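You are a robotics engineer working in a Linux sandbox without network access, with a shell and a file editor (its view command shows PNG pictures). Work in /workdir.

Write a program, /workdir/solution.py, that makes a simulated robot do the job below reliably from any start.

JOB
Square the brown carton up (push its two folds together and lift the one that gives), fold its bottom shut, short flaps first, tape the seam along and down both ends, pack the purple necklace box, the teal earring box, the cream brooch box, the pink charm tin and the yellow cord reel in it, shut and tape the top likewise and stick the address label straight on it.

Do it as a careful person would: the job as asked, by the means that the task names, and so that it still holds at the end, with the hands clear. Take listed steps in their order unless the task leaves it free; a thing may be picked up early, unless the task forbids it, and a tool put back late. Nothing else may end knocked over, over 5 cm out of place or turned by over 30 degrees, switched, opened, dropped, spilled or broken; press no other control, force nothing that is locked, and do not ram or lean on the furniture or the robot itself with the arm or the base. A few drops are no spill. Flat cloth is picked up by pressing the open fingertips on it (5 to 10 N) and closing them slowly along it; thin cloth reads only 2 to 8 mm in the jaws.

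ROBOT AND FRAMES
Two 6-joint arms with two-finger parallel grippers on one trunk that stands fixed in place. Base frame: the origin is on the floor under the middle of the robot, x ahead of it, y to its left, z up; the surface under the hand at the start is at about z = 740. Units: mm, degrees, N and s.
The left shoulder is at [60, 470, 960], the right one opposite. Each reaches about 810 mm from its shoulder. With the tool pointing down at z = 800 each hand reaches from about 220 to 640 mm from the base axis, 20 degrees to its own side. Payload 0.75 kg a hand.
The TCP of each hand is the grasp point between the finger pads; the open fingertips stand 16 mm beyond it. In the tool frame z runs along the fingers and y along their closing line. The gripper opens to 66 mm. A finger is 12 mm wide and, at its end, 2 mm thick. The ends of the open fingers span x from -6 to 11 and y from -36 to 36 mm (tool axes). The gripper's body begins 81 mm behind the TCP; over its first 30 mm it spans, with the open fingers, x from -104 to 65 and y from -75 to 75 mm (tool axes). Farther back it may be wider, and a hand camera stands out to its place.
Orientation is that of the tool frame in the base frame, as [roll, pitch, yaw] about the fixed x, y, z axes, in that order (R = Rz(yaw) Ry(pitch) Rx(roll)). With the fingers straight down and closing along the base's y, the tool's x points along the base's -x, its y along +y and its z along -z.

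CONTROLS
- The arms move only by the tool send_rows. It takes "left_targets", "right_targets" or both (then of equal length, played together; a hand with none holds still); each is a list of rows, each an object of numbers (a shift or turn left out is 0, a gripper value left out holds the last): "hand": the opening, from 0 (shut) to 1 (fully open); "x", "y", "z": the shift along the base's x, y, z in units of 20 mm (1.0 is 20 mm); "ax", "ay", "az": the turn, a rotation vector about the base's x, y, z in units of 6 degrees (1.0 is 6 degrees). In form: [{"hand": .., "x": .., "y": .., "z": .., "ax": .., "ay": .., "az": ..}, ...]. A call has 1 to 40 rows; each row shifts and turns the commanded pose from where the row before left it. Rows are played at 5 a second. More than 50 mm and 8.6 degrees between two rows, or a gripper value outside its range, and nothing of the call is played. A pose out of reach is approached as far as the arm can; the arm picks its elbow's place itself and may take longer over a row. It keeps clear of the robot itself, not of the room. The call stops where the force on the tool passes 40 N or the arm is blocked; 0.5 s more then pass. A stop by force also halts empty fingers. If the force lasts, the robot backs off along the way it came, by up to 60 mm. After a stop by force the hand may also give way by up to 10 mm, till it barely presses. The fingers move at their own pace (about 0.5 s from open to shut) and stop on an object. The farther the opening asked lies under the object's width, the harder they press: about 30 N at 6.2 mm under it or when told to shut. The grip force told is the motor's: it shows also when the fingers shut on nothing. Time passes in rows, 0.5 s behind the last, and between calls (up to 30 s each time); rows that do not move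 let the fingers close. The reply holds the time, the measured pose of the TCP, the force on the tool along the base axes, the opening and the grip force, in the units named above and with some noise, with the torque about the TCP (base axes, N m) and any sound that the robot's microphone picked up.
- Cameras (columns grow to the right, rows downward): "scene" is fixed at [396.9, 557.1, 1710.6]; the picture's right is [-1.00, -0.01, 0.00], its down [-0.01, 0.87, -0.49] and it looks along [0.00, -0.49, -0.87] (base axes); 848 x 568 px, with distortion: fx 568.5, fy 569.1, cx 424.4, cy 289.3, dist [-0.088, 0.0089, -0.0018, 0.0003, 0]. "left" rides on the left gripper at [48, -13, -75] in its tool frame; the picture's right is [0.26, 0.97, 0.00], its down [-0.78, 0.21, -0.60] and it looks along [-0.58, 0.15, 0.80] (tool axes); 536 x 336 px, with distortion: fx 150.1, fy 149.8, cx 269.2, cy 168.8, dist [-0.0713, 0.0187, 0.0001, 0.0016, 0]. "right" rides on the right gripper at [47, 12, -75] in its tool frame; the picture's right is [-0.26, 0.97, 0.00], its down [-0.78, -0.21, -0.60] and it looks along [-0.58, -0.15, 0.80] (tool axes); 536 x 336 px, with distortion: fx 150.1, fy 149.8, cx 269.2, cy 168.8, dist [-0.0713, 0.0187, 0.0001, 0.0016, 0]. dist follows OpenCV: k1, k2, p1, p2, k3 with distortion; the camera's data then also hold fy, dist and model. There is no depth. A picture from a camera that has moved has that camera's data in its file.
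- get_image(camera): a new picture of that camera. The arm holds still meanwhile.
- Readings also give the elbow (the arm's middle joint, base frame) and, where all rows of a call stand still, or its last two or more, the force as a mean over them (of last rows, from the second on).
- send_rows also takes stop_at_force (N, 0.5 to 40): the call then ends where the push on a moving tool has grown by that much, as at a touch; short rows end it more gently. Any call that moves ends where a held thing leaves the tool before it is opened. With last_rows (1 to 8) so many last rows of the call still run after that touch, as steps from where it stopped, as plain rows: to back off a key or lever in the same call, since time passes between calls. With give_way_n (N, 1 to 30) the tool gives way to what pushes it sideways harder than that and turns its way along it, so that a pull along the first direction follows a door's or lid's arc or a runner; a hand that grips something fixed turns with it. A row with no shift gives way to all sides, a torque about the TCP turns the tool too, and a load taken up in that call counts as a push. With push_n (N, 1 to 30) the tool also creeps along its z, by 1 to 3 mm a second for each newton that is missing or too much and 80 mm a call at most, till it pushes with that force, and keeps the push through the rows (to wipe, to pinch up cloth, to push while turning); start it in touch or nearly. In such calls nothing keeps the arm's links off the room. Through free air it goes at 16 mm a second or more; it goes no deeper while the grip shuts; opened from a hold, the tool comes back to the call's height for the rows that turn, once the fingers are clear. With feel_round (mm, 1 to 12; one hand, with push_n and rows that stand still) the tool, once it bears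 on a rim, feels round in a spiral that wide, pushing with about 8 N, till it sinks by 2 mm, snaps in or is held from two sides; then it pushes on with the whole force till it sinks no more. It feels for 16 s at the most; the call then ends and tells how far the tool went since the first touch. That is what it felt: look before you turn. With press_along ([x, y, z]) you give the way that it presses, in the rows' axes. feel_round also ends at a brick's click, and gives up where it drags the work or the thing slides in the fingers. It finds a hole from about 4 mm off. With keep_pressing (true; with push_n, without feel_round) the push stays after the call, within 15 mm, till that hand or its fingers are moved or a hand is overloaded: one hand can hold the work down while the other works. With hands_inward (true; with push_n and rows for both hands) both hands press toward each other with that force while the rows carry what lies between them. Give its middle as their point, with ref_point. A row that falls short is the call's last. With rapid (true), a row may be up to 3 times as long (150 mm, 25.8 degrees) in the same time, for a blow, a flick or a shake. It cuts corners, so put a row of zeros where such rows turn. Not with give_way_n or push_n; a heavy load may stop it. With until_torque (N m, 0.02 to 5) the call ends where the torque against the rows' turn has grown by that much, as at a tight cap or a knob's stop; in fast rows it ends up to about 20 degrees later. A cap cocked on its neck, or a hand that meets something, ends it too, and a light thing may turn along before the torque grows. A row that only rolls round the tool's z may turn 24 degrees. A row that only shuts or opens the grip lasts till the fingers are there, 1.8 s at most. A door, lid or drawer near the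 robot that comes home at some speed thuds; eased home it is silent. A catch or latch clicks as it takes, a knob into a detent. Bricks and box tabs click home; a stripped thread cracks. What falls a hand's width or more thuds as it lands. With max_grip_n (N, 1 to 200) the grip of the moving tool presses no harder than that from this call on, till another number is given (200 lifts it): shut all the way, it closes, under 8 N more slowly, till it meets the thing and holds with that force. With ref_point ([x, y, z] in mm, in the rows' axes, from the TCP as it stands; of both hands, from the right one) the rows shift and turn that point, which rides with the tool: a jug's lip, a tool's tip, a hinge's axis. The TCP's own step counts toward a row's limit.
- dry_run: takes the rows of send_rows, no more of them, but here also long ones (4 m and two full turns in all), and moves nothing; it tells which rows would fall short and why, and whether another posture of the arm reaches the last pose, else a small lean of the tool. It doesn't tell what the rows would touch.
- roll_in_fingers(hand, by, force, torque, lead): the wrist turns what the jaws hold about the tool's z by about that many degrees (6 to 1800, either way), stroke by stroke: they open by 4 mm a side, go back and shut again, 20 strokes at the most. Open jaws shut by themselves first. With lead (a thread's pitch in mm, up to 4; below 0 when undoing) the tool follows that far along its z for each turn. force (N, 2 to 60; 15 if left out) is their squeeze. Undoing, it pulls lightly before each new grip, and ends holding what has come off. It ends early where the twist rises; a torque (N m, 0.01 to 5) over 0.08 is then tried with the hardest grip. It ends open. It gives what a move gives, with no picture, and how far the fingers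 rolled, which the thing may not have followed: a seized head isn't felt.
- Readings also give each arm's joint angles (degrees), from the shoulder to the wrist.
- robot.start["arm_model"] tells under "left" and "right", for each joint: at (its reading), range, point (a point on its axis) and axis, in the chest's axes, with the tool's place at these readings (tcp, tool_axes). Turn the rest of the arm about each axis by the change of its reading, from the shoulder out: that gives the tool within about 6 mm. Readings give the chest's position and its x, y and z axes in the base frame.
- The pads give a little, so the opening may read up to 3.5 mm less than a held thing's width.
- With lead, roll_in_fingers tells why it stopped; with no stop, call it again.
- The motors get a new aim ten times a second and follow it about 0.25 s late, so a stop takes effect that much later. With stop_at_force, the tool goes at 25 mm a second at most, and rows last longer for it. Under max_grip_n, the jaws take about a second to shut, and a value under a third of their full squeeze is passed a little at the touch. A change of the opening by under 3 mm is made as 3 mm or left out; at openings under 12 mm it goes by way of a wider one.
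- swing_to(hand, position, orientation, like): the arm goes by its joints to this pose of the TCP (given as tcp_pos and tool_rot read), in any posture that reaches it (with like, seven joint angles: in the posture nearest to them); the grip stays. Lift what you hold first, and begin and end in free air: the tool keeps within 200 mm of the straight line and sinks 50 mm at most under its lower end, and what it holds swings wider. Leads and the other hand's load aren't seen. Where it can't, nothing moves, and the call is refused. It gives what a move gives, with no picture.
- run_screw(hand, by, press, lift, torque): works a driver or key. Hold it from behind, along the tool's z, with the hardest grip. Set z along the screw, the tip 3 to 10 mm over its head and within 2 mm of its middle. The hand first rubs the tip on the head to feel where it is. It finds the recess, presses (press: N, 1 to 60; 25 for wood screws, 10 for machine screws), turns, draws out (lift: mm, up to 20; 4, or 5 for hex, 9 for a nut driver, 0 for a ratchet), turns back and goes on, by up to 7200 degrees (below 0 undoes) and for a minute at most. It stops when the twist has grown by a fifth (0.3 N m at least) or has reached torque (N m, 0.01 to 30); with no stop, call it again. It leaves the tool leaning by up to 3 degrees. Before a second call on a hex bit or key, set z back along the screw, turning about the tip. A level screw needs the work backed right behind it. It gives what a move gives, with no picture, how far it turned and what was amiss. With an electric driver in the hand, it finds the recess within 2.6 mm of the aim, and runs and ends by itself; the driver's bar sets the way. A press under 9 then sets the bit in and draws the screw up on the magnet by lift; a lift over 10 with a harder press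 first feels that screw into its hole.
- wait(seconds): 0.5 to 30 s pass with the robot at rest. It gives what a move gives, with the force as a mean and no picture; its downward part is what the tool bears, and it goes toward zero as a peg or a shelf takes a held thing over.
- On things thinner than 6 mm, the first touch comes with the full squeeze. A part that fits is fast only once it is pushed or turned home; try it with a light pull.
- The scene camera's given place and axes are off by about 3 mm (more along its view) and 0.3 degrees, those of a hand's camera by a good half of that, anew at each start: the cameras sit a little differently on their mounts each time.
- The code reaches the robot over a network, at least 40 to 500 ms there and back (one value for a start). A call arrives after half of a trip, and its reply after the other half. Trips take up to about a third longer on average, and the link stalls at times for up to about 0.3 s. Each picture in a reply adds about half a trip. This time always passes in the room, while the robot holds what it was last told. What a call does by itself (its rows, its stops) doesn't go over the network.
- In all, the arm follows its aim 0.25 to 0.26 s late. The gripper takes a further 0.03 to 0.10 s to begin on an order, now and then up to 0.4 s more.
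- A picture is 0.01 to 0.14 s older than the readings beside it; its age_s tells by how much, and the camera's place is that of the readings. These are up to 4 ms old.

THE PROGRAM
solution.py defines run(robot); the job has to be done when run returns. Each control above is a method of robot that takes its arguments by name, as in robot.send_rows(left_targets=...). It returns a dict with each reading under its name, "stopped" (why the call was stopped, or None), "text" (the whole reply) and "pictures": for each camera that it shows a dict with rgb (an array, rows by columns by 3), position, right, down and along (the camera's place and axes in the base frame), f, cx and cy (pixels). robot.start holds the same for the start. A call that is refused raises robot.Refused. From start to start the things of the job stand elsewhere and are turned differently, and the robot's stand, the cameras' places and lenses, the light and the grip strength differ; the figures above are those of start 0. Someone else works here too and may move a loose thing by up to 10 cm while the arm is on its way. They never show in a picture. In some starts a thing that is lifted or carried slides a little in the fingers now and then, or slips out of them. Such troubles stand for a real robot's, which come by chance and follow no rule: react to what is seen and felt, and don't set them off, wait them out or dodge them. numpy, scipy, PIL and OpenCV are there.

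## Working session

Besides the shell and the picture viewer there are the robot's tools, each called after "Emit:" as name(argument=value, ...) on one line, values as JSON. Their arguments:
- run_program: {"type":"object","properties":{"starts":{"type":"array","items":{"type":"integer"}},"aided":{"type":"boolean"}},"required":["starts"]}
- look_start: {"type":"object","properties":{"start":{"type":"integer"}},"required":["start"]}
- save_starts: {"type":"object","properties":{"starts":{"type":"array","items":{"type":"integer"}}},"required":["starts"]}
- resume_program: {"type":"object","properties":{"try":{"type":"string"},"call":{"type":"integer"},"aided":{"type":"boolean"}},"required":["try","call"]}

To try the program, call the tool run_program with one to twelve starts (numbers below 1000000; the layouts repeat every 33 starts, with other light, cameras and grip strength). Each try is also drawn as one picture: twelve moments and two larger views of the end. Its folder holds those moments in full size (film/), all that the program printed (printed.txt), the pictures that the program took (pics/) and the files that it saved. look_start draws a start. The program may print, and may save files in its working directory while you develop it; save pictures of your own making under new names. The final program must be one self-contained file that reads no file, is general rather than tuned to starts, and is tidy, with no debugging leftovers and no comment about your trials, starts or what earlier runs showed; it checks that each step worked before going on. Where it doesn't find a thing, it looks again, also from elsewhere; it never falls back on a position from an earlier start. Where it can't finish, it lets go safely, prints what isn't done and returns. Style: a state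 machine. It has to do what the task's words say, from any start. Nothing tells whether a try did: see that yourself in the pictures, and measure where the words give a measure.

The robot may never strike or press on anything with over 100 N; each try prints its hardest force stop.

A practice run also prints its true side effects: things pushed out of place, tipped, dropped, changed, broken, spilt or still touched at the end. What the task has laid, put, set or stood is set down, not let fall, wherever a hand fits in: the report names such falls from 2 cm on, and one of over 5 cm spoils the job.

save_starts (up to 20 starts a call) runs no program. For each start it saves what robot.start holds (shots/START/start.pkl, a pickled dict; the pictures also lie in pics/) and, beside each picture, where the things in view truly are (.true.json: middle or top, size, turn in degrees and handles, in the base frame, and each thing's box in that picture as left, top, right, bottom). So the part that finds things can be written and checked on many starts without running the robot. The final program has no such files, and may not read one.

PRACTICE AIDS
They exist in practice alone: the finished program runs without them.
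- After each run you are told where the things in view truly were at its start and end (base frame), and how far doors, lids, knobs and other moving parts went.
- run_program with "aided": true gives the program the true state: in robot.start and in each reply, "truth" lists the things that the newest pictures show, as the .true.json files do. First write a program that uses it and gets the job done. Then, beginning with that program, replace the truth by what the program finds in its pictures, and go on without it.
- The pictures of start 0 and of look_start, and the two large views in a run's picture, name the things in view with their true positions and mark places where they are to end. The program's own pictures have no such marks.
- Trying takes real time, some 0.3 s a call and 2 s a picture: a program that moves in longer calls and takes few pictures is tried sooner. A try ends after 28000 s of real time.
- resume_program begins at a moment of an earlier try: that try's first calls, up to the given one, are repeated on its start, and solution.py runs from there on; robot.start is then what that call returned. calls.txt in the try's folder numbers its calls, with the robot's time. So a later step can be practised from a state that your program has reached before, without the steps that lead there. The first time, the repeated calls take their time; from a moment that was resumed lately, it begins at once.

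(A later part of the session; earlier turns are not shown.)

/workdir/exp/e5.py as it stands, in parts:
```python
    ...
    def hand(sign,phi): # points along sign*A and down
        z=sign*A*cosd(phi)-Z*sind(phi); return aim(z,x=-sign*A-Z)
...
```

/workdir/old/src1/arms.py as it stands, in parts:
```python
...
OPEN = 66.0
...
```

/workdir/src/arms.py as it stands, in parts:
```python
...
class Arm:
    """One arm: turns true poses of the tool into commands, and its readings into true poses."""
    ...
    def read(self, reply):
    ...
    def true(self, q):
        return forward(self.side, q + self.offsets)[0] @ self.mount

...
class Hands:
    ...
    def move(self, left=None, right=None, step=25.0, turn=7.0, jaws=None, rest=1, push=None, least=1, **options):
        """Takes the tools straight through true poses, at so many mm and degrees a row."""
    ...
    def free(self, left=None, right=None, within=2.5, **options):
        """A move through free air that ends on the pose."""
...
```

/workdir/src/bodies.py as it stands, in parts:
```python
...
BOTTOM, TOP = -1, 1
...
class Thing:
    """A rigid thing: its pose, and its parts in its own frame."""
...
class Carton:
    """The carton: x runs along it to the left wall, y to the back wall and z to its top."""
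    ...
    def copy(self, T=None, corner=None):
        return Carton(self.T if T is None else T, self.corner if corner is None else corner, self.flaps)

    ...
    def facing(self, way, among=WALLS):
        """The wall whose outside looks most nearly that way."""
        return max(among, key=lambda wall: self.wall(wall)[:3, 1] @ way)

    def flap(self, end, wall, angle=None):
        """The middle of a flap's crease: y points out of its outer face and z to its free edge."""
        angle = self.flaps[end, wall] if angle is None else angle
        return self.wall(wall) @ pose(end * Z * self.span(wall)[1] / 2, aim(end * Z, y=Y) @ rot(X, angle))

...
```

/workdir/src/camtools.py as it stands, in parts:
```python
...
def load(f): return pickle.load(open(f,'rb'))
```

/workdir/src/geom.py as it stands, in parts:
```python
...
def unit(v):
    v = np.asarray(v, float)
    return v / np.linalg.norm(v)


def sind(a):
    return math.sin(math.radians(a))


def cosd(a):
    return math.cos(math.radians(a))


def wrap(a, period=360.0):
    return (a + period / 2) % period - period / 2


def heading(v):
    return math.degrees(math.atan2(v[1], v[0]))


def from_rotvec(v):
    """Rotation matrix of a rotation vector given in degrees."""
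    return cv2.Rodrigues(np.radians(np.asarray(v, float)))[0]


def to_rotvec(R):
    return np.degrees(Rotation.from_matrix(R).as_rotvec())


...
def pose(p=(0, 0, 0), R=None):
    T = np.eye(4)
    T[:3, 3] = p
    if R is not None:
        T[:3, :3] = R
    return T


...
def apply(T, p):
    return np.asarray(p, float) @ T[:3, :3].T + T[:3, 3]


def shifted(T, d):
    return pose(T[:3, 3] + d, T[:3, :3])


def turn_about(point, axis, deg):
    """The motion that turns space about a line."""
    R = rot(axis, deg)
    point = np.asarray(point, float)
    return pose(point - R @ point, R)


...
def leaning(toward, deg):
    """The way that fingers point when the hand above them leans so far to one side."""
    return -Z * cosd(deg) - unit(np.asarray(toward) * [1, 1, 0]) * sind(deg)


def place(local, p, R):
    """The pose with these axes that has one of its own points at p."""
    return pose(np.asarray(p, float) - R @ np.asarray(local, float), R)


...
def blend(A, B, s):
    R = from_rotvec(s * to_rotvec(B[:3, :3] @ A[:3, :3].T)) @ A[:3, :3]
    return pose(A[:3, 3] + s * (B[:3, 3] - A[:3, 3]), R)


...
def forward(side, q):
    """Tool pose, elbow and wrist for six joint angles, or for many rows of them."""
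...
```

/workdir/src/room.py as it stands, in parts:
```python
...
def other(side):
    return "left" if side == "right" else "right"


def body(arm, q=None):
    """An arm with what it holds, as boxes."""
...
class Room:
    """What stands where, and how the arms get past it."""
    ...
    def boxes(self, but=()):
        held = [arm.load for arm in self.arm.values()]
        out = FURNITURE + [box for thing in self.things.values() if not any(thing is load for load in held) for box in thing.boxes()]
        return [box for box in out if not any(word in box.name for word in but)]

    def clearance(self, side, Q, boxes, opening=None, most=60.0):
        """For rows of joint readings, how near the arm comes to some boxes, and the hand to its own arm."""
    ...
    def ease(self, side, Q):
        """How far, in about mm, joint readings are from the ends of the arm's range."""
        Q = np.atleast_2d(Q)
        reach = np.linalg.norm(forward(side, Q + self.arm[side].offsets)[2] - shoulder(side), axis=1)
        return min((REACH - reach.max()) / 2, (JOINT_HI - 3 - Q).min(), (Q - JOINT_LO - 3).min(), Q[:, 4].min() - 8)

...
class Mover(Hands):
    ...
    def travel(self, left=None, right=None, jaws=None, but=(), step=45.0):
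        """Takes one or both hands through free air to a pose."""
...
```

```bash
cd /workdir && cat > src/ways.py <<'EOF'
from room import *

# ---------------------------------------------------------------- ways of the hands

EDGE = vec(9, 0, 16)            # the edge of the fingertips that hooks under a fold
UPSIDE_DOWN, UPRIGHT = TABLE + HEIGHT / 2 + FLAP - 1, TABLE + HEIGHT / 2 + CARD / 2


def level(v):
    return unit(np.asarray(v) * [1, 1, 0])


def fingertips(p, R):
    return place(TIP, p, R)


def backed(T, by):
    return T @ pose(-Z * by)


def lying(crease, along, corner, roll):
    """The open tube on the crease between its front and right walls, with the front wall raised by roll."""
    x = along * cosd(roll) + Z * sind(roll)
    R = np.column_stack([x, np.cross(np.cross(along, Z), x), np.cross(along, Z)])
    return Carton(pose(crease + R @ (vec(LENGTH - WIDTH * cosd(corner), WIDTH * sind(corner), 0) / 2), R), corner)


def even_roll(corner):
    """The roll at which both folds of a lying tube are level."""
    return math.degrees(math.atan2(WIDTH * sind(corner), LENGTH + WIDTH * cosd(corner)))


def folds(carton):
    half = vec(LENGTH + WIDTH * cosd(carton.corner), -WIDTH * sind(carton.corner), 0) / 2
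    return {side: apply(carton.T, half * SIDE[side]) for side in SIDE}


def hooks(carton, leans, slack, heights=None):
    """Both hands with their fingertips under the folds of a lying tube."""
    along = np.cross(Z, level(carton.T[:3, 2]))
    out = {}
    for (side, p), lean in zip(folds(carton).items(), leans):
        way = along * SIDE[side]
        p = p + way * slack / 2
        p[2] = p[2] if heights is None else heights[side]
        out[side] = place(EDGE, p, aim(leaning(way, lean), x=-way))
    return out


def standing(place, seam, up):
    """The pose of the carton that stands on the table with one end up and its seam at this heading."""
    return pose((*place[:2], UPRIGHT if up == TOP else UPSIDE_DOWN), rot(Z, seam) @ np.diag([1, up, up]))


def seam_frame(carton):
    """The middle of the standing carton's upper face, with x along the seam and away from the robot."""
    x = level(carton.T[:3, 0]) * (1 if carton.T[0, 0] > 0 else -1)
    return pose(carton.T[:3, 3] + Z * (HEIGHT + CARD) / 2, rot(Z, heading(x)))


def upper(carton):
    return TOP if carton.T[2, 2] > 0 else BOTTOM


def on_flap(carton, wall, angle, radius, R, out=3.0, aside=0.0):
    """Fingertips on the outer face of an upper flap that stands at this angle."""
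    return fingertips(apply(carton.flap(upper(carton), wall, angle), (aside, out, radius)), R)


def gun_pose(seam, along, height, slant):
    """The tape gun with its roller over the seam; at a slant of 180 it hangs straight down."""
    x = Z * cosd(slant) + X * sind(slant)
    return seam @ place(ROLLER, (along, 0, height), np.column_stack([x, np.cross(-Y, x), -Y]))


def together(poses):
    """Turns a list of poses for both hands into a list for each hand."""
    return {side: [both[side] for both in poses] for side in poses[0]}


def ends(ways, index):
    return {side: way[index] for side, way in ways.items()}


def lifted(poses, by):
    return {side: shifted(T, Z * by) for side, T in poses.items()}


def best(choices, rate, enough=15.0):
    """The first choice that leaves enough room, or else the one that leaves most."""
    top, winner = -1e9, None
    for choice in choices:
        room = rate(choice)
        if room > top:
            top, winner = room, choice
        if room >= enough:
            break
    return winner, top
EOF
cat > src/job.py <<'EOF'
from ways import *

# ---------------------------------------------------------------- the job

PARK = {side: pose((230, 330 * SIDE[side], 1030), aim(leaning(-X, 10), x=-X)) for side in SIDE}
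WORK, SEAM = vec(385, -25), -15.0
OPENING = ((15, 14, 23), (25, 9, 23), (35, 5, 24), (45, 2, 26), (60, 0, 30), (80, 0, 35), (100, 0, 40))   # corner, squeeze, lean
LANDING = ((112, None, 42, 42), (124, None, 45, 45), (136, None, 48, 48), (124, 36, 48, 48), (114, 28, 45, 46),
           (106, 20, 41, 44), (100, 12, 37, 42), (96, 6, 35, 42), (92, 2.5, 35, 42))                   # corner, roll, leans
GUN_GRIP = pose((-46, -17, 0), aim(-Z, x=-X))


class Job:
    """The state machine: each state does one step, checks it and names the next."""

    def __init__(self, hands, eyes):
        self.hands, self.eyes, self.room, self.arm = hands, eyes, hands.room, hands.arm
        self.things = self.room.things
        self.state = "survey"
        self.homes = {}

    @property
    def carton(self):
        return self.things["carton"]

    def expect(self, T=None, corner=None, **flaps):
        """Notes what has become of the carton."""
        self.things["carton"] = carton = self.carton.copy(T, corner)
        carton.flaps.update({(upper(carton), wall): angle for wall, angle in flaps.items()})

    def goals(self, *sides):
        return {side: self.arm[side].goal for side in sides or SIDE}

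    def rate(self, ways, but=(), opening=None):
        return self.room.rate(ways, but, opening)

    def survey(self):
        self.hands.travel(**PARK)
        self.eyes.survey()
        self.homes = {name: thing.T for name, thing in self.things.items()}
        return "make_room"

    # ------------------------------------------------------------ squaring up

    def room_at_folds(self, carton):
        """How much room the hands have to get under the folds of the flat carton."""
        low = {side: TABLE + 2 for side in SIDE}
        ways = together([lifted(hooks(carton, (23, 23), 24, low), 60), hooks(carton, (23, 23), 24, low)])
        return self.rate(ways, ("table", "carton"), OPEN)

    def make_room(self):
        """Slides the flat carton to where both folds can be got at."""
        carton = self.carton
        if self.room_at_folds(carton) >= 5:
            return "square"
        middle, yaw = carton.T[:3, 3], heading(carton.T[:3, 0])
        places = [shifted(turn_about(middle, Z, turn - yaw) @ carton.T, vec(x, y, middle[2]) - middle)
                  for x in range(380, 520, 20) for y in range(-110, 50, 10) for turn in range(60, 121, 10)]
        places.sort(key=lambda T: np.dot(gap(carton.T, T), (1, 3)))

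        def rate(T):
            moved = carton.copy(T)
            space = self.room.space(moved.boxes(), ("carton",))
            return space - 100 if space < 8 else self.room_at_folds(moved)

        goal, _ = best(places, rate, 9)
        along = level(carton.T[:3, 0])
        press = {side: fingertips(middle * [1, 1, 0] + along * SIDE[side] * 110 + Z * (TABLE + 10),
                                  aim(leaning(along * SIDE[side], 23), x=-along * SIDE[side])) for side in SIDE}
        self.hands.travel(**lifted(press, 40), jaws={side: OPEN for side in SIDE})
        self.hands.move(**press, step=8)
        self.hands.move(push={side: -Z * 12 for side in SIDE}, least=3)
        slide = [blend(carton.T, goal, s) @ inv(carton.T) for s in np.linspace(0, 1, 6)[1:]]
        self.hands.move(**{side: [M @ press[side] for M in slide] for side in SIDE}, step=8, turn=3)
        self.hands.move(**lifted(self.goals(), 50), push={side: 0 * Z for side in SIDE}, step=12)
        self.expect(goal)
        self.eyes.carton()
        return "square"

    def square(self):
        """Pushes the two folds together, lifts them as they give, bends the tube past square and lays it down."""
        hands, flat = self.hands, self.carton
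        along = level(flat.T[:3, 0])
        inward = {side: -along * SIDE[side] for side in SIDE}

        def edges():
            return {side: apply(self.arm[side].at, EDGE) for side in SIDE}

        def squeeze(force):
            return {side: inward[side] * force for side in SIDE}

        start = hooks(flat, (23, 23), 24, {side: TABLE for side in SIDE})
        hands.travel(**lifted(start, 50), jaws={side: OPEN for side in SIDE})
        hands.free(**lifted(start, 18), step=12)
        hands.move(**lifted(start, -6), step=4, rest=2)
        table = {side: p[2] for side, p in edges().items()}
        heights = {"left": table["left"] + 1.5, "right": table["right"] + 4.5}
        hands.move(**hooks(flat, (23, 23), 24, heights), step=4)
        for _ in range(4):
            hands.move(**{side: shifted(self.arm[side].goal, Z * 0.6 * (heights[side] - p[2]) + inward[side] * 3)
                          for side, p in edges().items()}, step=3, rest=2)
        hands.move(push=squeeze(12), least=4)
        toward = -level(flat.T[:3, 2])
        for force in (16, 20, 24):
            hands.move(left=shifted(self.arm["left"].goal, toward * 3), right=shifted(self.arm["right"].goal, toward * 3 + Z * 5),
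                       push=squeeze(force), least=4)
        self.note("pinched", table, edges())
        floor = np.mean(list(table.values())) - 1.5
        middle = sum(edges().values()) / 2

        def raised(corner, lift=0.0):
            tube = lying(Z * (floor + lift), along, corner, even_roll(corner))
            return tube.copy(shifted(tube.T, (middle - tube.T[:3, 3]) * [1, 1, 0]))

        for corner, force, lean in OPENING:
            hands.move(**hooks(raised(corner), (lean, lean), -5), push=squeeze(force), step=6, turn=3, rest=0)
            self.note(corner, edges())

        def landing(crease):
            tubes = [lying(vec(*crease, floor + 4 * (corner > 120)), Y, corner, roll or even_roll(corner)) for corner, roll, *_ in LANDING]
            return tubes, [hooks(tube, step[2:], -5) for tube, step in zip(tubes, LANDING)]

        def rate(crease):
            tubes, poses = landing(crease)
            away = {side: shifted(T, Y * SIDE[side] * 20) for side, T in poses[-1].items()}
            return min(self.room.space(tubes[-1].boxes(), ("carton",)) - 10, self.rate(together(poses[2::3] + [away]), ("table", "carton"), OPEN))

        crease, _ = best([(x, y) for y in range(-140, -250, -15) for x in (470, 490, 450)], rate, 10)
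        tubes, poses = landing(crease)
        here, there = raised(100, 8), lying(vec(*crease, floor + 8), Y, 100, even_roll(100))
        carry = [hooks(here.copy(blend(here.T, there.T, s)), (40, 40), -5) for s in np.linspace(0, 1, 6)]
        hands.move(**together(carry + poses), step=6, turn=3)
        hands.move(left=shifted(self.arm["left"].goal, Y * 20), step=4)
        hands.move(left=shifted(self.arm["left"].goal, Z * 80), right=shifted(self.arm["right"].goal, -Y * 45), step=6)
        self.things["carton"] = lying(vec(*crease, TABLE + CARD), Y, 82, 0)
        self.eyes.carton()
        return "stand_up"

    def stand_up(self):
        """Takes the lying tube by its short bottom flaps and stands it on its top flaps."""
        hands, tube = self.hands, self.carton

        def grips(carton, pitch):
            out = {}
            for side in SIDE:
                F = carton.flap(BOTTOM, side, 0)
                up = F[:3, 0] * np.sign(F[:3, 0] @ carton.T[:3, 1])
                out[side] = pose(apply(F, Z * (FLAP - 18)), aim(-F[:3, 2] * cosd(pitch) - up * sind(pitch), x=-up))
            return out

        def turning(pitch):
            path = []
            for a, share in ((0, 0), (20, 0.15), (45, 0.5), (70, 0.85), (90, 1)):
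                p = tube.T[:3, 3] + share * (vec(350, -15, 0) - tube.T[:3, 3])
                p[2] = TABLE + (HEIGHT / 2 + FLAP) * sind(a) + (WIDTH / 2 + CARD) * cosd(a) + 9
                path.append(tube.copy(pose(p, rot(Y, a) @ np.column_stack([Y, Z, X])), 90))
            path.append(tube.copy(standing(p, 90, BOTTOM), 90))
            return path[-1], [grips(carton, pitch) for carton in path]

        def approach(pitch):
            return [{side: backed(T, 45) for side, T in grips(tube, pitch).items()}, grips(tube, pitch)]

        pitch, _ = best((30, 25, 35, 20), lambda pitch: self.rate(together(approach(pitch) + turning(pitch)[1]), ("carton",), 40), 10)
        near, grip = approach(pitch)
        hands.travel(**near, jaws={side: 40 for side in SIDE})
        hands.free(**grip, step=10)
        hands.grip(left=0, right=0)
        stood, poses = turning(pitch)
        hands.move(**together(poses[:-1]), step=12, turn=4, rest=0)
        hands.move(**poses[-1], step=4)
        hands.grip(left=30, right=30)
        self.things["carton"] = stood
        R = aim(leaning(-X, 0), x=-X)
        hands.move(**{side: [on_flap(stood, side, 0, radius, R, 0) for radius in (55, 100)] for side in SIDE}, step=10, turn=5)
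        self.eyes.carton()
        return "fold_short"

    # ------------------------------------------------------------ folding

    def fold_short(self):
        """Bends both short flaps far in, so that they come to rest shut."""
        hands, carton = self.hands, self.carton
        walls = {side: carton.facing(Y * SIDE[side], SHORT) for side in SIDE}
        toward = -level(carton.wall(carton.facing(X, LONG))[:3, 1])

        def at(angle, out=4.0, radius=None):
            radius = radius or np.interp(angle, (0, 60, 165), (55, 50, 36))
            lean = np.interp(angle, (90, 140), (15, 0))
            return {side: on_flap(carton, wall, angle, radius, aim(leaning(carton.wall(wall)[:3, 1], lean), x=toward), out)
                    for side, wall in walls.items()}

        hands.travel(**at(0, 30, 100), jaws={side: 0 for side in SIDE})
        hands.free(**at(0, 25), step=12)
        hands.move(**together([at(angle) for angle in np.linspace(0, 165, 18)]), step=9)
        hands.move(**together([at(angle) for angle in np.linspace(165, 60, 8)]), step=12, rest=0)
        hands.move(**{side: shifted(T, Z * 50 + Y * SIDE[side] * 60) for side, T in self.goals().items()})
        self.expect(**{wall: 90.0 for wall in SHORT})
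        self.eyes.carton()
        return "turn"

    def turn(self):
        """Turns the standing carton by its near long flap till the seam points away from the robot."""
        hands, carton = self.hands, self.carton
        wall = carton.facing(-X, LONG)
        F = carton.flap(BOTTOM, wall)
        goal = turn_about(carton.T[:3, 3], Z, wrap(SEAM - 90 - heading(carton.wall(wall)[:3, 1]))) @ carton.T
        goal[:2, 3] = WORK

        def way(lean):
            grip = pose(apply(F, Z * (FLAP - 15)), aim(leaning(np.cross(Z, F[:3, 1]), lean), x=-np.cross(Z, F[:3, 1])))
            poses = [blend(shifted(carton.T, Z), shifted(goal, Z), s) @ inv(carton.T) @ grip for s in np.linspace(0, 1, 10)]
            return [shifted(grip, Z * 50), grip] + poses + [shifted(poses[-1], Z * 45)]

        lean, _ = best((0, -10, -20, 10), lambda lean: self.rate({"right": way(lean)}, ("carton",), 40), 10)
        poses = way(lean)
        hands.travel(left=PARK["left"], right=poses[0], jaws={"right": 40})
        hands.free(right=poses[1], step=10)
        hands.grip(right=0)
        hands.move(right=poses[2:-1], step=10, turn=4)
        hands.grip(right=40)
        hands.move(right=poses[-1])
        self.expect(goal)
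        self.eyes.carton()
        return "fold_long"

    def fold_long(self):
        """Folds both long flaps down on the short ones; they spring half open again."""
        hands, carton = self.hands, self.carton
        walls = {side: carton.facing(Y * SIDE[side], LONG) for side in SIDE}
        toward = -seam_frame(carton)[:3, 0]

        def at(angle, out=2.0, radius=None):
            radius = radius or np.interp(angle, (0, 90), (55, 45))
            lean = np.interp(angle, (0, 90), (20, 35))
            return {side: on_flap(carton, wall, angle, radius, aim(leaning(carton.wall(wall)[:3, 1], lean), x=toward), out)
                    for side, wall in walls.items()}

        hands.travel(**at(0, 30, 100), jaws={side: 0 for side in SIDE})
        hands.free(**at(0, 25), step=12)
        hands.move(**together([at(angle) for angle in np.linspace(-10, 98, 9)]), step=6)
        hands.move(**together([at(angle) for angle in np.linspace(98, 25, 6)]), step=10, rest=0)
        hands.move(**{side: shifted(T, vec(0, 60 * SIDE[side], 30)) for side, T in self.goals().items()})
        self.expect(**{wall: 45.0 for wall in LONG})
        self.eyes.carton()
        return "fetch_gun"

    # ------------------------------------------------------------ taping

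    def fetch_gun(self):
        hands, arm = self.hands, self.arm["right"]
        gun = self.eyes.thing("gun")
        grip = gun.T @ GUN_GRIP
        hands.travel(right=shifted(grip, Z * 80), jaws={"right": OPEN})
        hands.free(right=grip, step=12)
        hands.grip(right=0)
        arm.load, arm.hold = gun, inv(arm.at) @ gun.T
        hands.move(right=shifted(arm.goal, Z * 40), step=8, rest=0)
        arm.weight = 4.0
        hands.move(right=shifted(arm.goal, Z * 120), step=12)
        self.eyes.held("right")
        return "hold_flaps"

    def hold_flaps(self):
        hands, seam = self.hands, seam_frame(self.carton)
        press = seam @ fingertips((-60, 0, 0), aim(leaning(-X, 25), x=X))
        hands.travel(left=shifted(press, Z * 85), jaws={"left": OPEN})
        hands.move(left=press, step=8)
        hands.move(push={"left": -Z * 20}, least=3)
        self.expect(**{wall: 90.0 for wall in LONG})
        self.eyes.carton()
        return "tape"
EOF
cat > src/dev.py <<'EOF'
"""Development helpers: resumable state, truth, printing."""
import pickle, os, time, json, sys, traceback
from job import *
from scipy.optimize import least_squares
np.set_printoptions(precision=1, suppress=True, linewidth=200, legacy='1.25')
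CAL = {0: dict(left=([-0.5,-0.4,0.4,2.0,-0.6,0.8],[-2.2,-0.4,1.5,-0.6,-0.3,-2.2]), right=([-1.1,0,0.1,3.2,-1.2,0.5],[3.7,1.9,-1.5,-0.3,-0.8,1.2]))}
NAMES = {'purple necklace box':'necklace box','teal earring box':'earring box','cream brooch box':'brooch box','pink charm tin':'charm tin','yellow cord reel':'cord reel','grey project board':'board','red tape gun':'gun','address label':'label'}
fm = lambda v, m='%.0f': ','.join(m % x for x in np.ravel(v))
def key(r):
    return '/workdir/states/%s_%s_%s.pkl' % (r['t'], '_'.join(map(str, r['left_tcp_pos'])), '_'.join(map(str, r['right_tcp_pos'])))
def nearest(r):
    want = np.array([r['t'], *r['left_tcp_pos'], *r['right_tcp_pos']]); c = []
    for f in os.listdir('/workdir/states'):
        d = np.abs(np.array(f[:-4].split('_'), float) - want)
        if d[0] < 0.35 and d[1:].max() < 1.2: c.append((round(d[0], 1) + (d[1:].max() > 0.55), -os.path.getmtime('/workdir/states/' + f), f))
    return '/workdir/states/' + min(c)[2]
def txt(a):
    if isinstance(a, dict): return '{' + ' '.join(f'{str(k)[:1]}:{txt(v)}' for k, v in a.items()) + '}'
    if isinstance(a, np.ndarray): return fm(a, '%.1f')
    if isinstance(a, float): return '%.1f' % a
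    return str(a)
class Bot(Mover):
    n = 0
    def __getstate__(s): return {k: v for k, v in s.__dict__.items() if k not in ('robot', 'reply')}
    def call(s, name, **kw):
        s.n += 1
        r = super().call(name, **kw)
        for l in r['text'].split('\n'):
            if 'heard' in l: print(f'    [{s.n}]', l)
        return r
    def play(s, *a, **kw):
        r = super().play(*a, **kw)
        if r: print(f'    [{s.n}] STOP', r[:100])
        return r
    def show(s, tag='', hands='lr'):
        out = f'  [{s.n}] {tag}'
        for h in SIDE:
            if h[0] not in hands: continue
            a = s.arm[h]; T = a.at; G = a.goal
            out += f' | {h[0].upper()} p={fm(T[:3,3])} e={fm(T[:3,3]-G[:3,3])} r={fm(to_rotvec(T[:3,:3]@G[:3,:3].T))} F={fm(a.force)} j={a.jaws:.0f}'
        print(out)
def gun_true(t, prior):
    c = np.array(t['centre']); h = np.array(t['handles'][0]) - c
    def res(v):
        R = from_rotvec(v) @ prior[:3, :3]
        return np.r_[R @ vec(-93.2, -17, 0) - h, np.degrees(np.arccos(np.clip(R[2, 2], -1, 1))) - t['tilt'], wrap(heading(R[:, 0]) - t['yaw']) * np.hypot(*R[:2, 0]), v * 0.05]
    return pose(c, from_rotvec(least_squares(res, vec(.1, .1, .1)).x) @ prior[:3, :3])
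def carton_true(truth, guess=None):
    if guess is None:
        t = truth['brown carton']; A = rot(Z, t['yaw'] + 180) @ X; guess = Carton(pose(t['centre'], np.column_stack([A, Z, np.cross(A, Z)])))
    c = guess.copy(); T0 = c.T; obs = []
    for k, t in truth.items():
        if not k.startswith('brown carton') or 'inside' in k: continue
        w = k.split()[2:]
        if not w: obs.append(('wall', 'front', t))
        elif w[1] == 'wall':
            obs.append(('wall', w[0], t)); c.corner = t['now'] if w[0] != 'back' else 180 - t['now']
        else:
            e = TOP if w[1] == 'top' else BOTTOM; c.flaps[e, w[0]] = t['now']; obs.append((e, w[0], t))
    if not obs: return c
    def res(v):
        c.T = pose(T0[:3, 3] + v[:3], from_rotvec(v[3:]) @ T0[:3, :3]); r = [v * 0.003]
        for e, w, t in obs:
            if e == 'wall': r.append(c.wall(w)[:3, 3] - t['centre'])
            else:
                F = c.flap(e, w); r += [F[:3, 3] - t['pivot'], apply(F, Z * FLAP / 2) - t['centre'], 60 * np.cross(F[:3, 0], t['axis'])]
        return np.concatenate(r)
    s = least_squares(res, np.ones(6) * 0.01); r = res(s.x); c.err = np.abs(r[6:]).max()
    return c
def ctxt(c): return f'c={fm(c.T[:3,3])} x={fm(c.T[:3,0],"%.2f")} z={fm(c.T[:3,2],"%.2f")} th={c.corner:.1f} B={fm([c.flaps[BOTTOM,w] for w in WALLS])} T={fm([c.flaps[TOP,w] for w in WALLS])}'
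def true_things(truth):
    out = {}
    for k, t in truth.items():
        if k not in NAMES: continue
        n = NAMES[k]; out[n] = Thing(n, pose(t['centre'], rot(Z, t['yaw'] + 90 * (n == 'label'))), SHAPES[n]); out[n].tilt = t.get('tilt', 0)
        if n == 'label': out['feeder'] = Thing('feeder', out[n].T, SHAPES['feeder'])
    return out
class TrueEyes:
    def __init__(s, hands): s.hands = hands; s.things = hands.room.things; s.truth = {}
    def look(s, cams=('scene',), name=None):
        s.truth = {}
        for cam in cams:
            r = s.hands.call('get_image', camera=cam); p = r['pictures'][cam]
            s.truth.update({t['name']: t for t in r.get('truth', [])})
            nm = f'{s.hands.n:04d}{cam[0]}' + ('_' + str(name) if name else '')
            cv2.imwrite(nm + '.png', p['rgb'][..., ::-1])
            pickle.dump(dict(pic=p, truth=r.get('truth'), arm=s.hands.arm, things=s.things), open(nm + '.pkl', 'wb'))
        return s.truth
    def survey(s):
        t = s.look(('scene', 'left', 'right')); s.things.update(true_things(t)); s.things['carton'] = carton_true(t)
    def carton(s, cams=('scene',), name=None, keep=True):
        was = s.things['carton']; c = carton_true(s.look(cams, name), was); d = gap(was.T, c.T)
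        if keep: s.things['carton'] = c
        print(f'    [{s.hands.n}] {name or ""}', ctxt(c), 'off %.0f/%.0f' % d)
        return c
    def thing(s, name):
        t = true_things(s.look(('scene', 'left', 'right')))
        if name in t: s.things[name].T = t[name].T
        return s.things[name]
    def held(s, side, cams=None, name=None, keep=True):
        arm = s.hands.arm[side]; t = s.look(cams or ('scene', side), name); was = arm.at @ arm.hold
        if arm.load.name == 'gun':
            if 'red tape gun' not in t: print('    no gun'); return
            G = gun_true(t['red tape gun'], was); d = inv(was) @ G; S = seam_frame(s.things['carton']); L = inv(S) @ G
            print(f'    [{s.hands.n}] {name or ""} gun off', fm(to_rotvec(d[:3, :3])), fm(d[:3, 3]), 'roller', fm(apply(L, ROLLER)), 'slant %.0f' % (np.degrees(np.arctan2(L[0, 0], L[2, 0])) % 360), 'axis', fm(L[[0, 2], 2] * 57.3), 'j=%.0f' % arm.jaws)
            if keep: arm.hold = inv(arm.at) @ G
def note(s, *a): print(f'    [{s.hands.n}]', *map(txt, a))
Job.note = note
def mark(job):
    """makes a moment that can be resumed"""
    job.hands.move(jaws={'left': job.arm['left'].opening}, rest=0)
    pickle.dump(job, open(key(job.hands.reply), 'wb'))
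    print(f'[{job.hands.n}] t={job.hands.reply["t"]:.0f} {job.state}')
def begin(robot, cal=0):
    if robot.start['t'] > 0:
        job = pickle.load(open(nearest(robot.start), 'rb')); job.hands.robot = robot; job.hands.reply = robot.start
        return job
    hands = Bot(robot)
    for h, (o, m) in CAL[cal].items():
        hands.arm[h].offsets = np.array(o, float); hands.arm[h].mount = pose(m[:3], from_rotvec(m[3:]))
    return Job(hands, TrueEyes(hands))
def drive(job, until=()):
    try:
        while job.state and job.state not in until:
            job.state = getattr(job, job.state)(); mark(job)
    except Exception:
        print(traceback.format_exc()[-700:]); return False
    return True
EOF
cat > src/mock.py <<'EOF'
"""A kinematic stand-in for the robot, to check reach and clearance offline."""
from dev import *
class MockHands(Mover):
    n = 0; rows = 0
    def __init__(s, start):
        s.robot = None; s.reply = dict(start, text=''); s.arm = {side: Arm(side, start) for side in SIDE}; s.room = Room(s.arm); s.worst = {}
    def play(s, joints, jaws, lag=1.0, **o):
        for side, v in jaws.items(): s.arm[side].opening = v
        s.n += 1; s.rows += len(next(iter(joints.values()))) + 3
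        for side, run in joints.items():
            a = s.arm[side]; Q = np.array([q for q, p in run])
            s.keep('ease ' + side[0], s.room.ease(side, Q))
            s.keep('jump ' + side[0], 40 - np.abs(np.diff(np.vstack([a.aimed, Q]), axis=0)).max())
            names = {}
            for b in s.room.boxes(('carton', 'table')): names.setdefault(b.name, []).append(b)
            s.keep('self ' + side[0], s.room.clearance(side, Q, []).min())
            for n, bs in names.items(): s.keep(n + ' ' + side[0], s.room.clearance(side, Q, bs, most=20).min() if s.room.clearance(side, Q, [], most=20).min() >= 20 else 99)
            o = other(side); Qo = [q for q, p in joints[o]] if o in joints else [s.arm[o].aimed] * len(Q)
            s.keep('arms', min(s.room.clearance(side, Q[i], body(s.arm[o], Qo[i]))[0] for i in range(0, len(Q), 2)))
        for side, run in joints.items():
            a = s.arm[side]; a.aimed = run[-1][0].copy(); a.q = a.aimed.copy(); a.raw = forward(side, a.q)[0]; a.push = run[-1][1]
            a.jaws = a.opening; a.lost = False
        s.reply['text'] = 'heard: rip snap'
    def keep(s, k, v): s.worst[k] = min(s.worst.get(k, 99), v)
    def show(s, *a, **k): pass
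class MockEyes:
    def __init__(s, hands, truth): s.hands = hands; s.things = hands.room.things; s.truth = truth
    def survey(s): s.things.update(true_things(s.truth)); s.things['carton'] = carton_true(s.truth)
    def carton(s, *a, **k): return s.things['carton']
    def thing(s, name): return s.things[name]
    def held(s, *a, **k): pass
def layout(n):
    out = {}
    f = f'/workdir/layouts/{n}.json'
    if os.path.exists(f): return json.load(open(f))
    for cam in ('scene', 'left', 'right'):
        for t in json.load(open(f'/workdir/shots/{n}/pics/000_{cam}.true.json'))['things']: out[t['name']] = t
    out.setdefault('red tape gun', dict(centre=[440, -305, 769], yaw=0))
    return out
def mock(n, until=(), verbose=True, limit=8):
    hands = MockHands(pickle.load(open(f'/workdir/shots/{n}/start.pkl', 'rb'))); job = Job(hands, MockEyes(hands, layout(n))); job.note = lambda *a: None
    hands.room.things.update(true_things(layout(n)))
    while job.state and job.state not in until:
        hands.worst = {}; st = job.state; t = time.time(); r0 = hands.rows
        try: job.state = getattr(job, st)()
        except Trouble as e: print(n, st, 'TROUBLE', e); break
        bad = {k: round(v) for k, v in hands.worst.items() if v < (limit if k[:4] != 'ease' else 2)}
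        if verbose or bad: print(n, st, bad, '%.1fs cpu, %.0f s' % (time.time() - t, (hands.rows - r0) / 5) if verbose else '')
    return job
if __name__ == '__main__':
    for n in eval(sys.argv[1]): mock(n, sys.argv[2].split(',') if len(sys.argv) > 2 else (), len(sys.argv) > 3)
EOF
cd src && python3 mock.py "[0]" tape v
```

```text
0 survey {} 0.2s cpu, 2 s
0 make_room {} 2.6s cpu, 12 s
0 square {'board l': 7} 1.2s cpu, 48 s
0 stand_up {} 1.7s cpu, 28 s
0 fold_short {} 0.3s cpu, 12 s
0 turn {} 0.3s cpu, 16 s
0 fold_long {} 0.4s cpu, 13 s
0 fetch_gun {'gun r': -10} 0.1s cpu, 10 s
0 hold_flaps {} 0.1s cpu, 9 s
```

```bash
cd /workdir && rm -f states/* && cat > solution.py <<'EOF'
import sys; sys.path.insert(0,'/workdir/src')
from dev import *
def run(robot):
    drive(begin(robot), ('tape',))
EOF
```

```text
(no output)
```

Emit:
run_program(starts=[0], aided=true)

```text
start 0: the program ran to its end; ended at 204 s after 93 calls; force stops 3, the hardest at 50 N; side effects: order carton left bottom is still touched; order gun is still touched; order carton back bottom is still touched; order carton front bottom is still touched; picture: runs/054_start0/film.png
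truly, at the start (base frame, mm): brown carton middle [484.0, 89.0, 742.0], turned -87.0 degrees; purple necklace box middle [355.0, 327.0, 765.0], turned 92.0 degrees; teal earring box middle [459.0, 288.0, 767.0], turned 92.0 degrees; cream brooch box middle [451.0, 381.0, 766.0], turned 92.0 degrees; pink charm tin middle [558.0, 296.0, 768.0], turned 95.0 degrees; yellow cord reel middle [551.0, 390.0, 769.0], turned 95.0 degrees; address label middle [405.0, -452.0, 815.0], turned -93.0 degrees; brown carton back bottom flap middle [402.0, -65.0, 751.0], turned to 0.0 degrees (shut 90.0, open 0.0); brown carton back wall middle [491.0, -61.0, 751.0], turned to 178.0 degrees (shut 90.0, open 0.0); brown carton front bottom flap middle [396.0, 85.0, 742.0], turned to 0.0 degrees (shut 90.0, open 0.0); brown carton left bottom flap middle [398.0, 120.0, 748.0], turned to 0.0 degrees (shut 90.0, open 0.0); brown carton back top flap middle [580.0, -57.0, 751.0], turned to 0.0 degrees (shut 90.0, open 0.0); brown carton left wall middle [483.0, 124.0, 748.0], turned to 2.0 degrees (shut 90.0, open 0.0); red tape gun middle [450.0, -293.0, 769.0], turned -3.0 degrees; grey project board middle [460.0, 336.0, 745.0], turned 95.0 degrees; brown carton front top flap middle [573.0, 92.0, 742.0], turned to 0.0 degrees (shut 90.0, open 0.0)
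truly, at the end (base frame, mm): brown carton middle [378.0, -91.0, 866.0], turned -18.0 degrees; purple necklace box middle [355.0, 327.0, 765.0], turned 92.0 degrees; brown carton inside top [401.0, -18.0, 911.0], turned -18.0 degrees; teal earring box middle [459.0, 288.0, 767.0], turned 92.0 degrees; cream brooch box middle [451.0, 381.0, 766.0], turned 92.0 degrees; pink charm tin middle [558.0, 296.0, 768.0], turned 95.0 degrees; yellow cord reel middle [551.0, 390.0, 769.0], turned 95.0 degrees; address label middle [405.0, -452.0, 815.0], turned -93.0 degrees; brown carton left bottom flap middle [332.0, 4.0, 912.0], turned to 91.5 degrees (shut 90.0, open 0.0); red tape gun middle [452.0, -296.0, 926.0], turned -3.0 degrees; brown carton left wall middle [296.0, 16.0, 866.0], turned to 88.9 degrees (shut 90.0, open 0.0); brown carton back bottom flap middle [426.0, 50.0, 955.0], turned to 7.0 degrees (shut 90.0, open 0.0); brown carton front bottom flap middle [381.0, -81.0, 954.0], turned to 16.1 degrees (shut 90.0, open 0.0); brown carton back wall middle [427.0, 54.0, 866.0], turned to 91.0 degrees (shut 90.0, open 0.0); brown carton right bottom flap middle [473.0, -40.0, 918.0], turned to 83.2 degrees (shut 90.0, open 0.0); brown carton left top flap middle [296.0, 16.0, 782.0], turned to -0.4 degrees (shut 90.0, open 0.0)
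truly, parts that move: brown carton back bottom flap turns from 90 (shut) to 0 (open) degrees: 0 at the start, 0 to 15.2 on the way, 7 at the end; brown carton back wall turns from 90 (shut) to 0 (open) degrees: 178 at the start, 56.6 to 178 on the way, 91 at the end; brown carton front bottom flap turns from 90 (shut) to 0 (open) degrees: 0 at the start, -0.7 to 38.9 on the way, 16.1 at the end; brown carton left bottom flap turns from 90 (shut) to 0 (open) degrees: 0 at the start, -1.3 to 151.8 on the way, 91.5 at the end; brown carton back top flap turns from 90 (shut) to 0 (open) degrees: 0 at the start, -1.5 to 4.2 on the way, 0.5 at the end; brown carton left wall turns from 90 (shut) to 0 (open) degrees: 2 at the start, 2 to 123.5 on the way, 88.9 at the end; brown carton front top flap turns from 90 (shut) to 0 (open) degrees: 0 at the start, 0 to 1.7 on the way, 1 at the end; brown carton left top flap turns from 90 (shut) to 0 (open) degrees: 0 at the start, -0.4 to 0 on the way, -0.4 at the end
[5] t=5 make_room
    [11]  c=444,-10,746 x=0.31,0.95,-0.00 z=0.95,-0.31,-0.00 th=2.0 B=0,0,0,0 T=0,0,0,0 off 4/2
[12] t=24 square
    [16] STOP stopped in row 8 (right hand): the force on the tool passed its limit at 41 N (the readings are from
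    [25] pinched {l:743.8 r:745.6} {l:498.1,161.8,746.1 r:380.2,-179.6,761.5}
    [26] 15 {l:501.0,158.9,777.8 r:382.6,-179.1,767.8}
    [27] 25 {l:502.0,155.8,794.8 r:386.7,-176.4,785.8}
    [28] 35 {l:501.9,152.0,809.8 r:388.1,-172.5,799.8}
    [29] 45 {l:501.2,149.5,824.2 r:390.1,-166.3,817.4}
    [30] 60 {l:499.0,143.8,842.1 r:395.2,-158.2,836.6}
    [31] 80 {l:493.5,127.5,867.6 r:399.9,-142.5,860.1}
    [32] 100 {l:486.4,105.5,888.0 r:405.5,-120.2,880.9}
    [37]  c=489,-65,817 x=0.02,1.00,0.00 z=1.00,-0.02,0.00 th=78.2 B=1,0,0,0 T=1,-0,-0,0 off 9/1
[38] t=82 stand_up
    [50]  c=347,-13,866 x=0.02,1.00,-0.00 z=-0.00,-0.00,-1.00 th=91.1 B=1,-0,0,-2 T=1,-0,-0,1 off 3/1
[51] t=119 fold_short
    [57]  c=347,-13,866 x=0.03,1.00,-0.00 z=0.00,-0.00,-1.00 th=89.2 B=1,81,0,83 T=1,-0,-0,1 off 0/0
[58] t=134 turn
    [65]  c=386,-26,866 x=-0.96,0.26,0.00 z=-0.00,-0.00,-1.00 th=87.4 B=-1,80,0,83 T=1,-0,-0,1 off 2/0
[66] t=154 fold_long
    [69] STOP stopped in row 18 (right hand): the force on the tool passed its limit at 50 N (the readings are fro
    [70] STOP stopped in row 8 (right hand): the force on the tool passed its limit at 50 N (the readings are from
    [72]  c=405,-15,866 x=-0.95,0.32,-0.00 z=0.00,-0.00,-1.00 th=89.7 B=18,82,9,83 T=1,-0,0,1 off 23/4
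[73] t=169 fetch_gun
    [86]  gun off 0,1,0 1,-3,-0 roller 285,-260,5 slant 91 axis 1,57 j=22
[87] t=188 hold_flaps
    [92]  c=402,-18,866 x=-0.95,0.31,0.00 z=-0.00,-0.00,-1.00 th=89.0 B=16,92,7,83 T=1,-0,0,1 off 5/1
[93] t=204 tape
```

```bash
cd /workdir && cat > solution.py <<'EOF'
import sys; sys.path.insert(0,'/workdir/src')
from dev import *
def run(robot):
    j=begin(robot); hands,carton=j.hands,j.carton
    walls = {side: carton.facing(Y * SIDE[side], SHORT) for side in SIDE}
    toward = -level(carton.wall(carton.facing(X, LONG))[:3, 1])
    def at(angle, out=4.0, radius=None):
        radius = radius or np.interp(angle, (0, 60, 165), (55, 50, 40))
        lean = np.interp(angle, (90, 140,175), (15, 0,-6))
        return {side: on_flap(carton, wall, angle, radius, aim(leaning(carton.wall(wall)[:3, 1], lean), x=toward), out) for side, wall in walls.items()}
    hands.travel(**at(0, 30, 100), jaws={side: 0 for side in SIDE})
    hands.free(**at(0, 25), step=12); a0=0
    def fl():
        c=carton_true(j.eyes.look(),carton); return '%.1f %.1f'%tuple(c.flaps[BOTTOM,w] for w in SHORT)
    for a1,hold in ((140,0),(140,0),(140,0),(140,0),(140,.1),(140,10),(140,30),(165,0),(165,0),(165,10),(178,0),(178,.1)):
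        hands.move(**together([at(angle) for angle in np.linspace(a0, a1, 12)]), step=12)
        m=''
        if hold>1: hands.call('wait',seconds=hold)
        if hold: m=fl()
        hands.move(**together([at(angle) for angle in np.linspace(a1, 50, 7)]), step=14); a0=50
        print(a1,hold,'max',m,'rest',fl())
EOF
```

```text
(no output)
```

Emit:
resume_program(try="054_start0", call=51, aided=true)

```text
start 0: the program ran to its end; ended at 261 s after 46 calls; force stops 1, the hardest at 41 N; side effects: none; picture: runs/055_start0/film.png
truly, at the start (base frame, mm): brown carton middle [484.0, 89.0, 742.0], turned -87.0 degrees; purple necklace box middle [355.0, 327.0, 765.0], turned 92.0 degrees; teal earring box middle [459.0, 288.0, 767.0], turned 92.0 degrees; cream brooch box middle [451.0, 381.0, 766.0], turned 92.0 degrees; pink charm tin middle [558.0, 296.0, 768.0], turned 95.0 degrees; yellow cord reel middle [551.0, 390.0, 769.0], turned 95.0 degrees; address label middle [405.0, -452.0, 815.0], turned -93.0 degrees; brown carton back bottom flap middle [402.0, -65.0, 751.0], turned to 0.0 degrees (shut 90.0, open 0.0); brown carton back wall middle [491.0, -61.0, 751.0], turned to 178.0 degrees (shut 90.0, open 0.0); brown carton front bottom flap middle [396.0, 85.0, 742.0], turned to 0.0 degrees (shut 90.0, open 0.0); brown carton left bottom flap middle [398.0, 120.0, 748.0], turned to 0.0 degrees (shut 90.0, open 0.0); brown carton back top flap middle [580.0, -57.0, 751.0], turned to 0.0 degrees (shut 90.0, open 0.0); brown carton left wall middle [483.0, 124.0, 748.0], turned to 2.0 degrees (shut 90.0, open 0.0); red tape gun middle [450.0, -293.0, 769.0], turned -3.0 degrees; grey project board middle [460.0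, 336.0, 745.0], turned 95.0 degrees; brown carton front top flap middle [573.0, 92.0, 742.0], turned to 0.0 degrees (shut 90.0, open 0.0)
truly, at the end (base frame, mm): brown carton middle [262.0, -12.0, 866.0], turned -89.0 degrees; purple necklace box middle [355.0, 327.0, 765.0], turned 92.0 degrees; brown carton inside top [338.0, -11.0, 911.0], turned -89.0 degrees; teal earring box middle [459.0, 288.0, 767.0], turned 92.0 degrees; cream brooch box middle [451.0, 381.0, 766.0], turned 92.0 degrees; pink charm tin middle [558.0, 296.0, 768.0], turned 95.0 degrees; yellow cord reel middle [551.0, 390.0, 769.0], turned 95.0 degrees; address label middle [405.0, -452.0, 815.0], turned -93.0 degrees; brown carton right bottom flap middle [341.0, -88.0, 908.0], turned to 98.0 degrees (shut 90.0, open 0.0); brown carton left bottom flap middle [336.0, 60.0, 908.0], turned to 98.0 degrees (shut 90.0, open 0.0); brown carton right wall middle [341.0, -126.0, 866.0], turned to 87.5 degrees (shut 90.0, open 0.0); brown carton back bottom flap middle [415.0, -15.0, 955.0], turned to 0.0 degrees (shut 90.0, open 0.0); brown carton left wall middle [336.0, 98.0, 866.0], turned to 87.5 degrees (shut 90.0, open 0.0); brown carton front bottom flap middle [262.0, -12.0, 955.0], turned to 0.6 degrees (shut 90.0, open 0.0); brown carton back wall middle [415.0, -15.0, 866.0], turned to 92.5 degrees (shut 90.0, open 0.0); brown carton left top flap middle [336.0, 98.0, 782.0], turned to -0.4 degrees (shut 90.0, open 0.0)
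truly, parts that move: brown carton back bottom flap turns from 90 (shut) to 0 (open) degrees: 0 at the start, 0 to 0 on the way, 0 at the end; brown carton back wall turns from 90 (shut) to 0 (open) degrees: 178 at the start, 56.6 to 178 on the way, 92.5 at the end; brown carton front bottom flap turns from 90 (shut) to 0 (open) degrees: 0 at the start, 0 to 0.6 on the way, 0.6 at the end; brown carton left bottom flap turns from 90 (shut) to 0 (open) degrees: 0 at the start, -1.3 to 161 on the way, 98 at the end; brown carton back top flap turns from 90 (shut) to 0 (open) degrees: 0 at the start, -0.7 to 0.4 on the way, 0.4 at the end; brown carton left wall turns from 90 (shut) to 0 (open) degrees: 2 at the start, 2 to 123.5 on the way, 87.5 at the end; brown carton front top flap turns from 90 (shut) to 0 (open) degrees: 0 at the start, 0 to 2.4 on the way, 1.3 at the end; brown carton left top flap turns from 90 (shut) to 0 (open) degrees: 0 at the start, -0.4 to 0 on the way, -0.4 at the end
140 0 max  rest 67.9 66.6
140 0 max  rest 71.8 70.7
140 0 max  rest 74.1 72.8
140 0 max  rest 75.4 74.2
140 0.1 max 129.6 129.3 rest 76.6 76.0
140 10 max 129.8 127.5 rest 78.3 76.0
140 30 max 130.2 129.0 rest 78.4 77.5
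165 0 max  rest 92.2 92.9
165 0 max  rest 103.1 103.8
165 10 max 160.0 160.5 rest 109.0 109.4
178 0 max  rest 97.8 97.9
178 0.1 max 161.0 161.1 rest 98.0 98.0
```

```bash
cd /workdir
python3 - <<'EOF'
s=open('/workdir/src/job.py').read()
s=s.replace('''        hands.move(**lifted(start, -6), step=4, rest=2)
        table = {side: p[2] for side, p in edges().items()}
''','''        hands.touch(**lifted(start, 8), way=-Z, most=20)
        table = {side: p[2] for side, p in edges().items()}
''')
s=s.replace('''        hands.move(**together(carry + poses), step=6, turn=3)
''','''        hands.move(**together(carry + poses[:3]), step=6, turn=3, rest=15)
        hands.move(**together(poses[3:]), step=6, turn=3)
''')
s=s.replace('''radius = radius or np.interp(angle, (0, 60, 165), (55, 50, 36))
            lean = np.interp(angle, (90, 140), (15, 0))''','''radius = radius or np.interp(angle, (0, 60, 165), (55, 50, 40))
            lean = np.interp(angle, (90, 140, 175), (15, 0, -6))''')
s=s.replace('''np.linspace(0, 165, 18)]), step=9)''','''np.linspace(0, 165, 18)]), step=10, rest=30)''')
s=s.replace('''np.linspace(-10, 98, 9)]), step=6)''','''np.linspace(-10, 98, 9)]), step=6, rest=15)''')
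open('/workdir/src/job.py','w').write(s)
s=open('/workdir/src/arms.py').read()
s+='''
    def touch(self, way, most, left=None, right=None, **options):
        """From these poses the hands feel their way on, by so many mm at most. Tells whether all met something."""
        starts = {s: T for s, T in (("left", left), ("right", right)) if T is not None}
        self.move(**starts, step=6, **options)
        trail = {s: (self.arm[s].goal[:3, 3] - self.arm[s].at[:3, 3]) @ way for s in starts}
        for depth in np.arange(3, most + 1, 3):
            self.move(**{s: shifted(starts[s], way * depth) for s in trail}, rest=1)
            trail = {s: min(before, behind) for s, before in trail.items()
                     if (behind := (self.arm[s].goal[:3, 3] - self.arm[s].at[:3, 3]) @ way) < min(before, 1.5) + 3.5}
            if not trail:
                return True
        return False
'''
open('/workdir/src/arms.py','w').write(s)
EOF
cat > solution.py <<'EOF'
import sys; sys.path.insert(0,'/workdir/src')
from dev import *
def run(robot):
    drive(begin(robot), ('tape',))
EOF
python3 --version; cd src && python3 mock.py "[0]" tape
```

```text
Python 3.13.15
0 square {'earring box l': 6, 'board l': 3, 'gun r': 8} 
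0 fetch_gun {'gun r': -10} 
```

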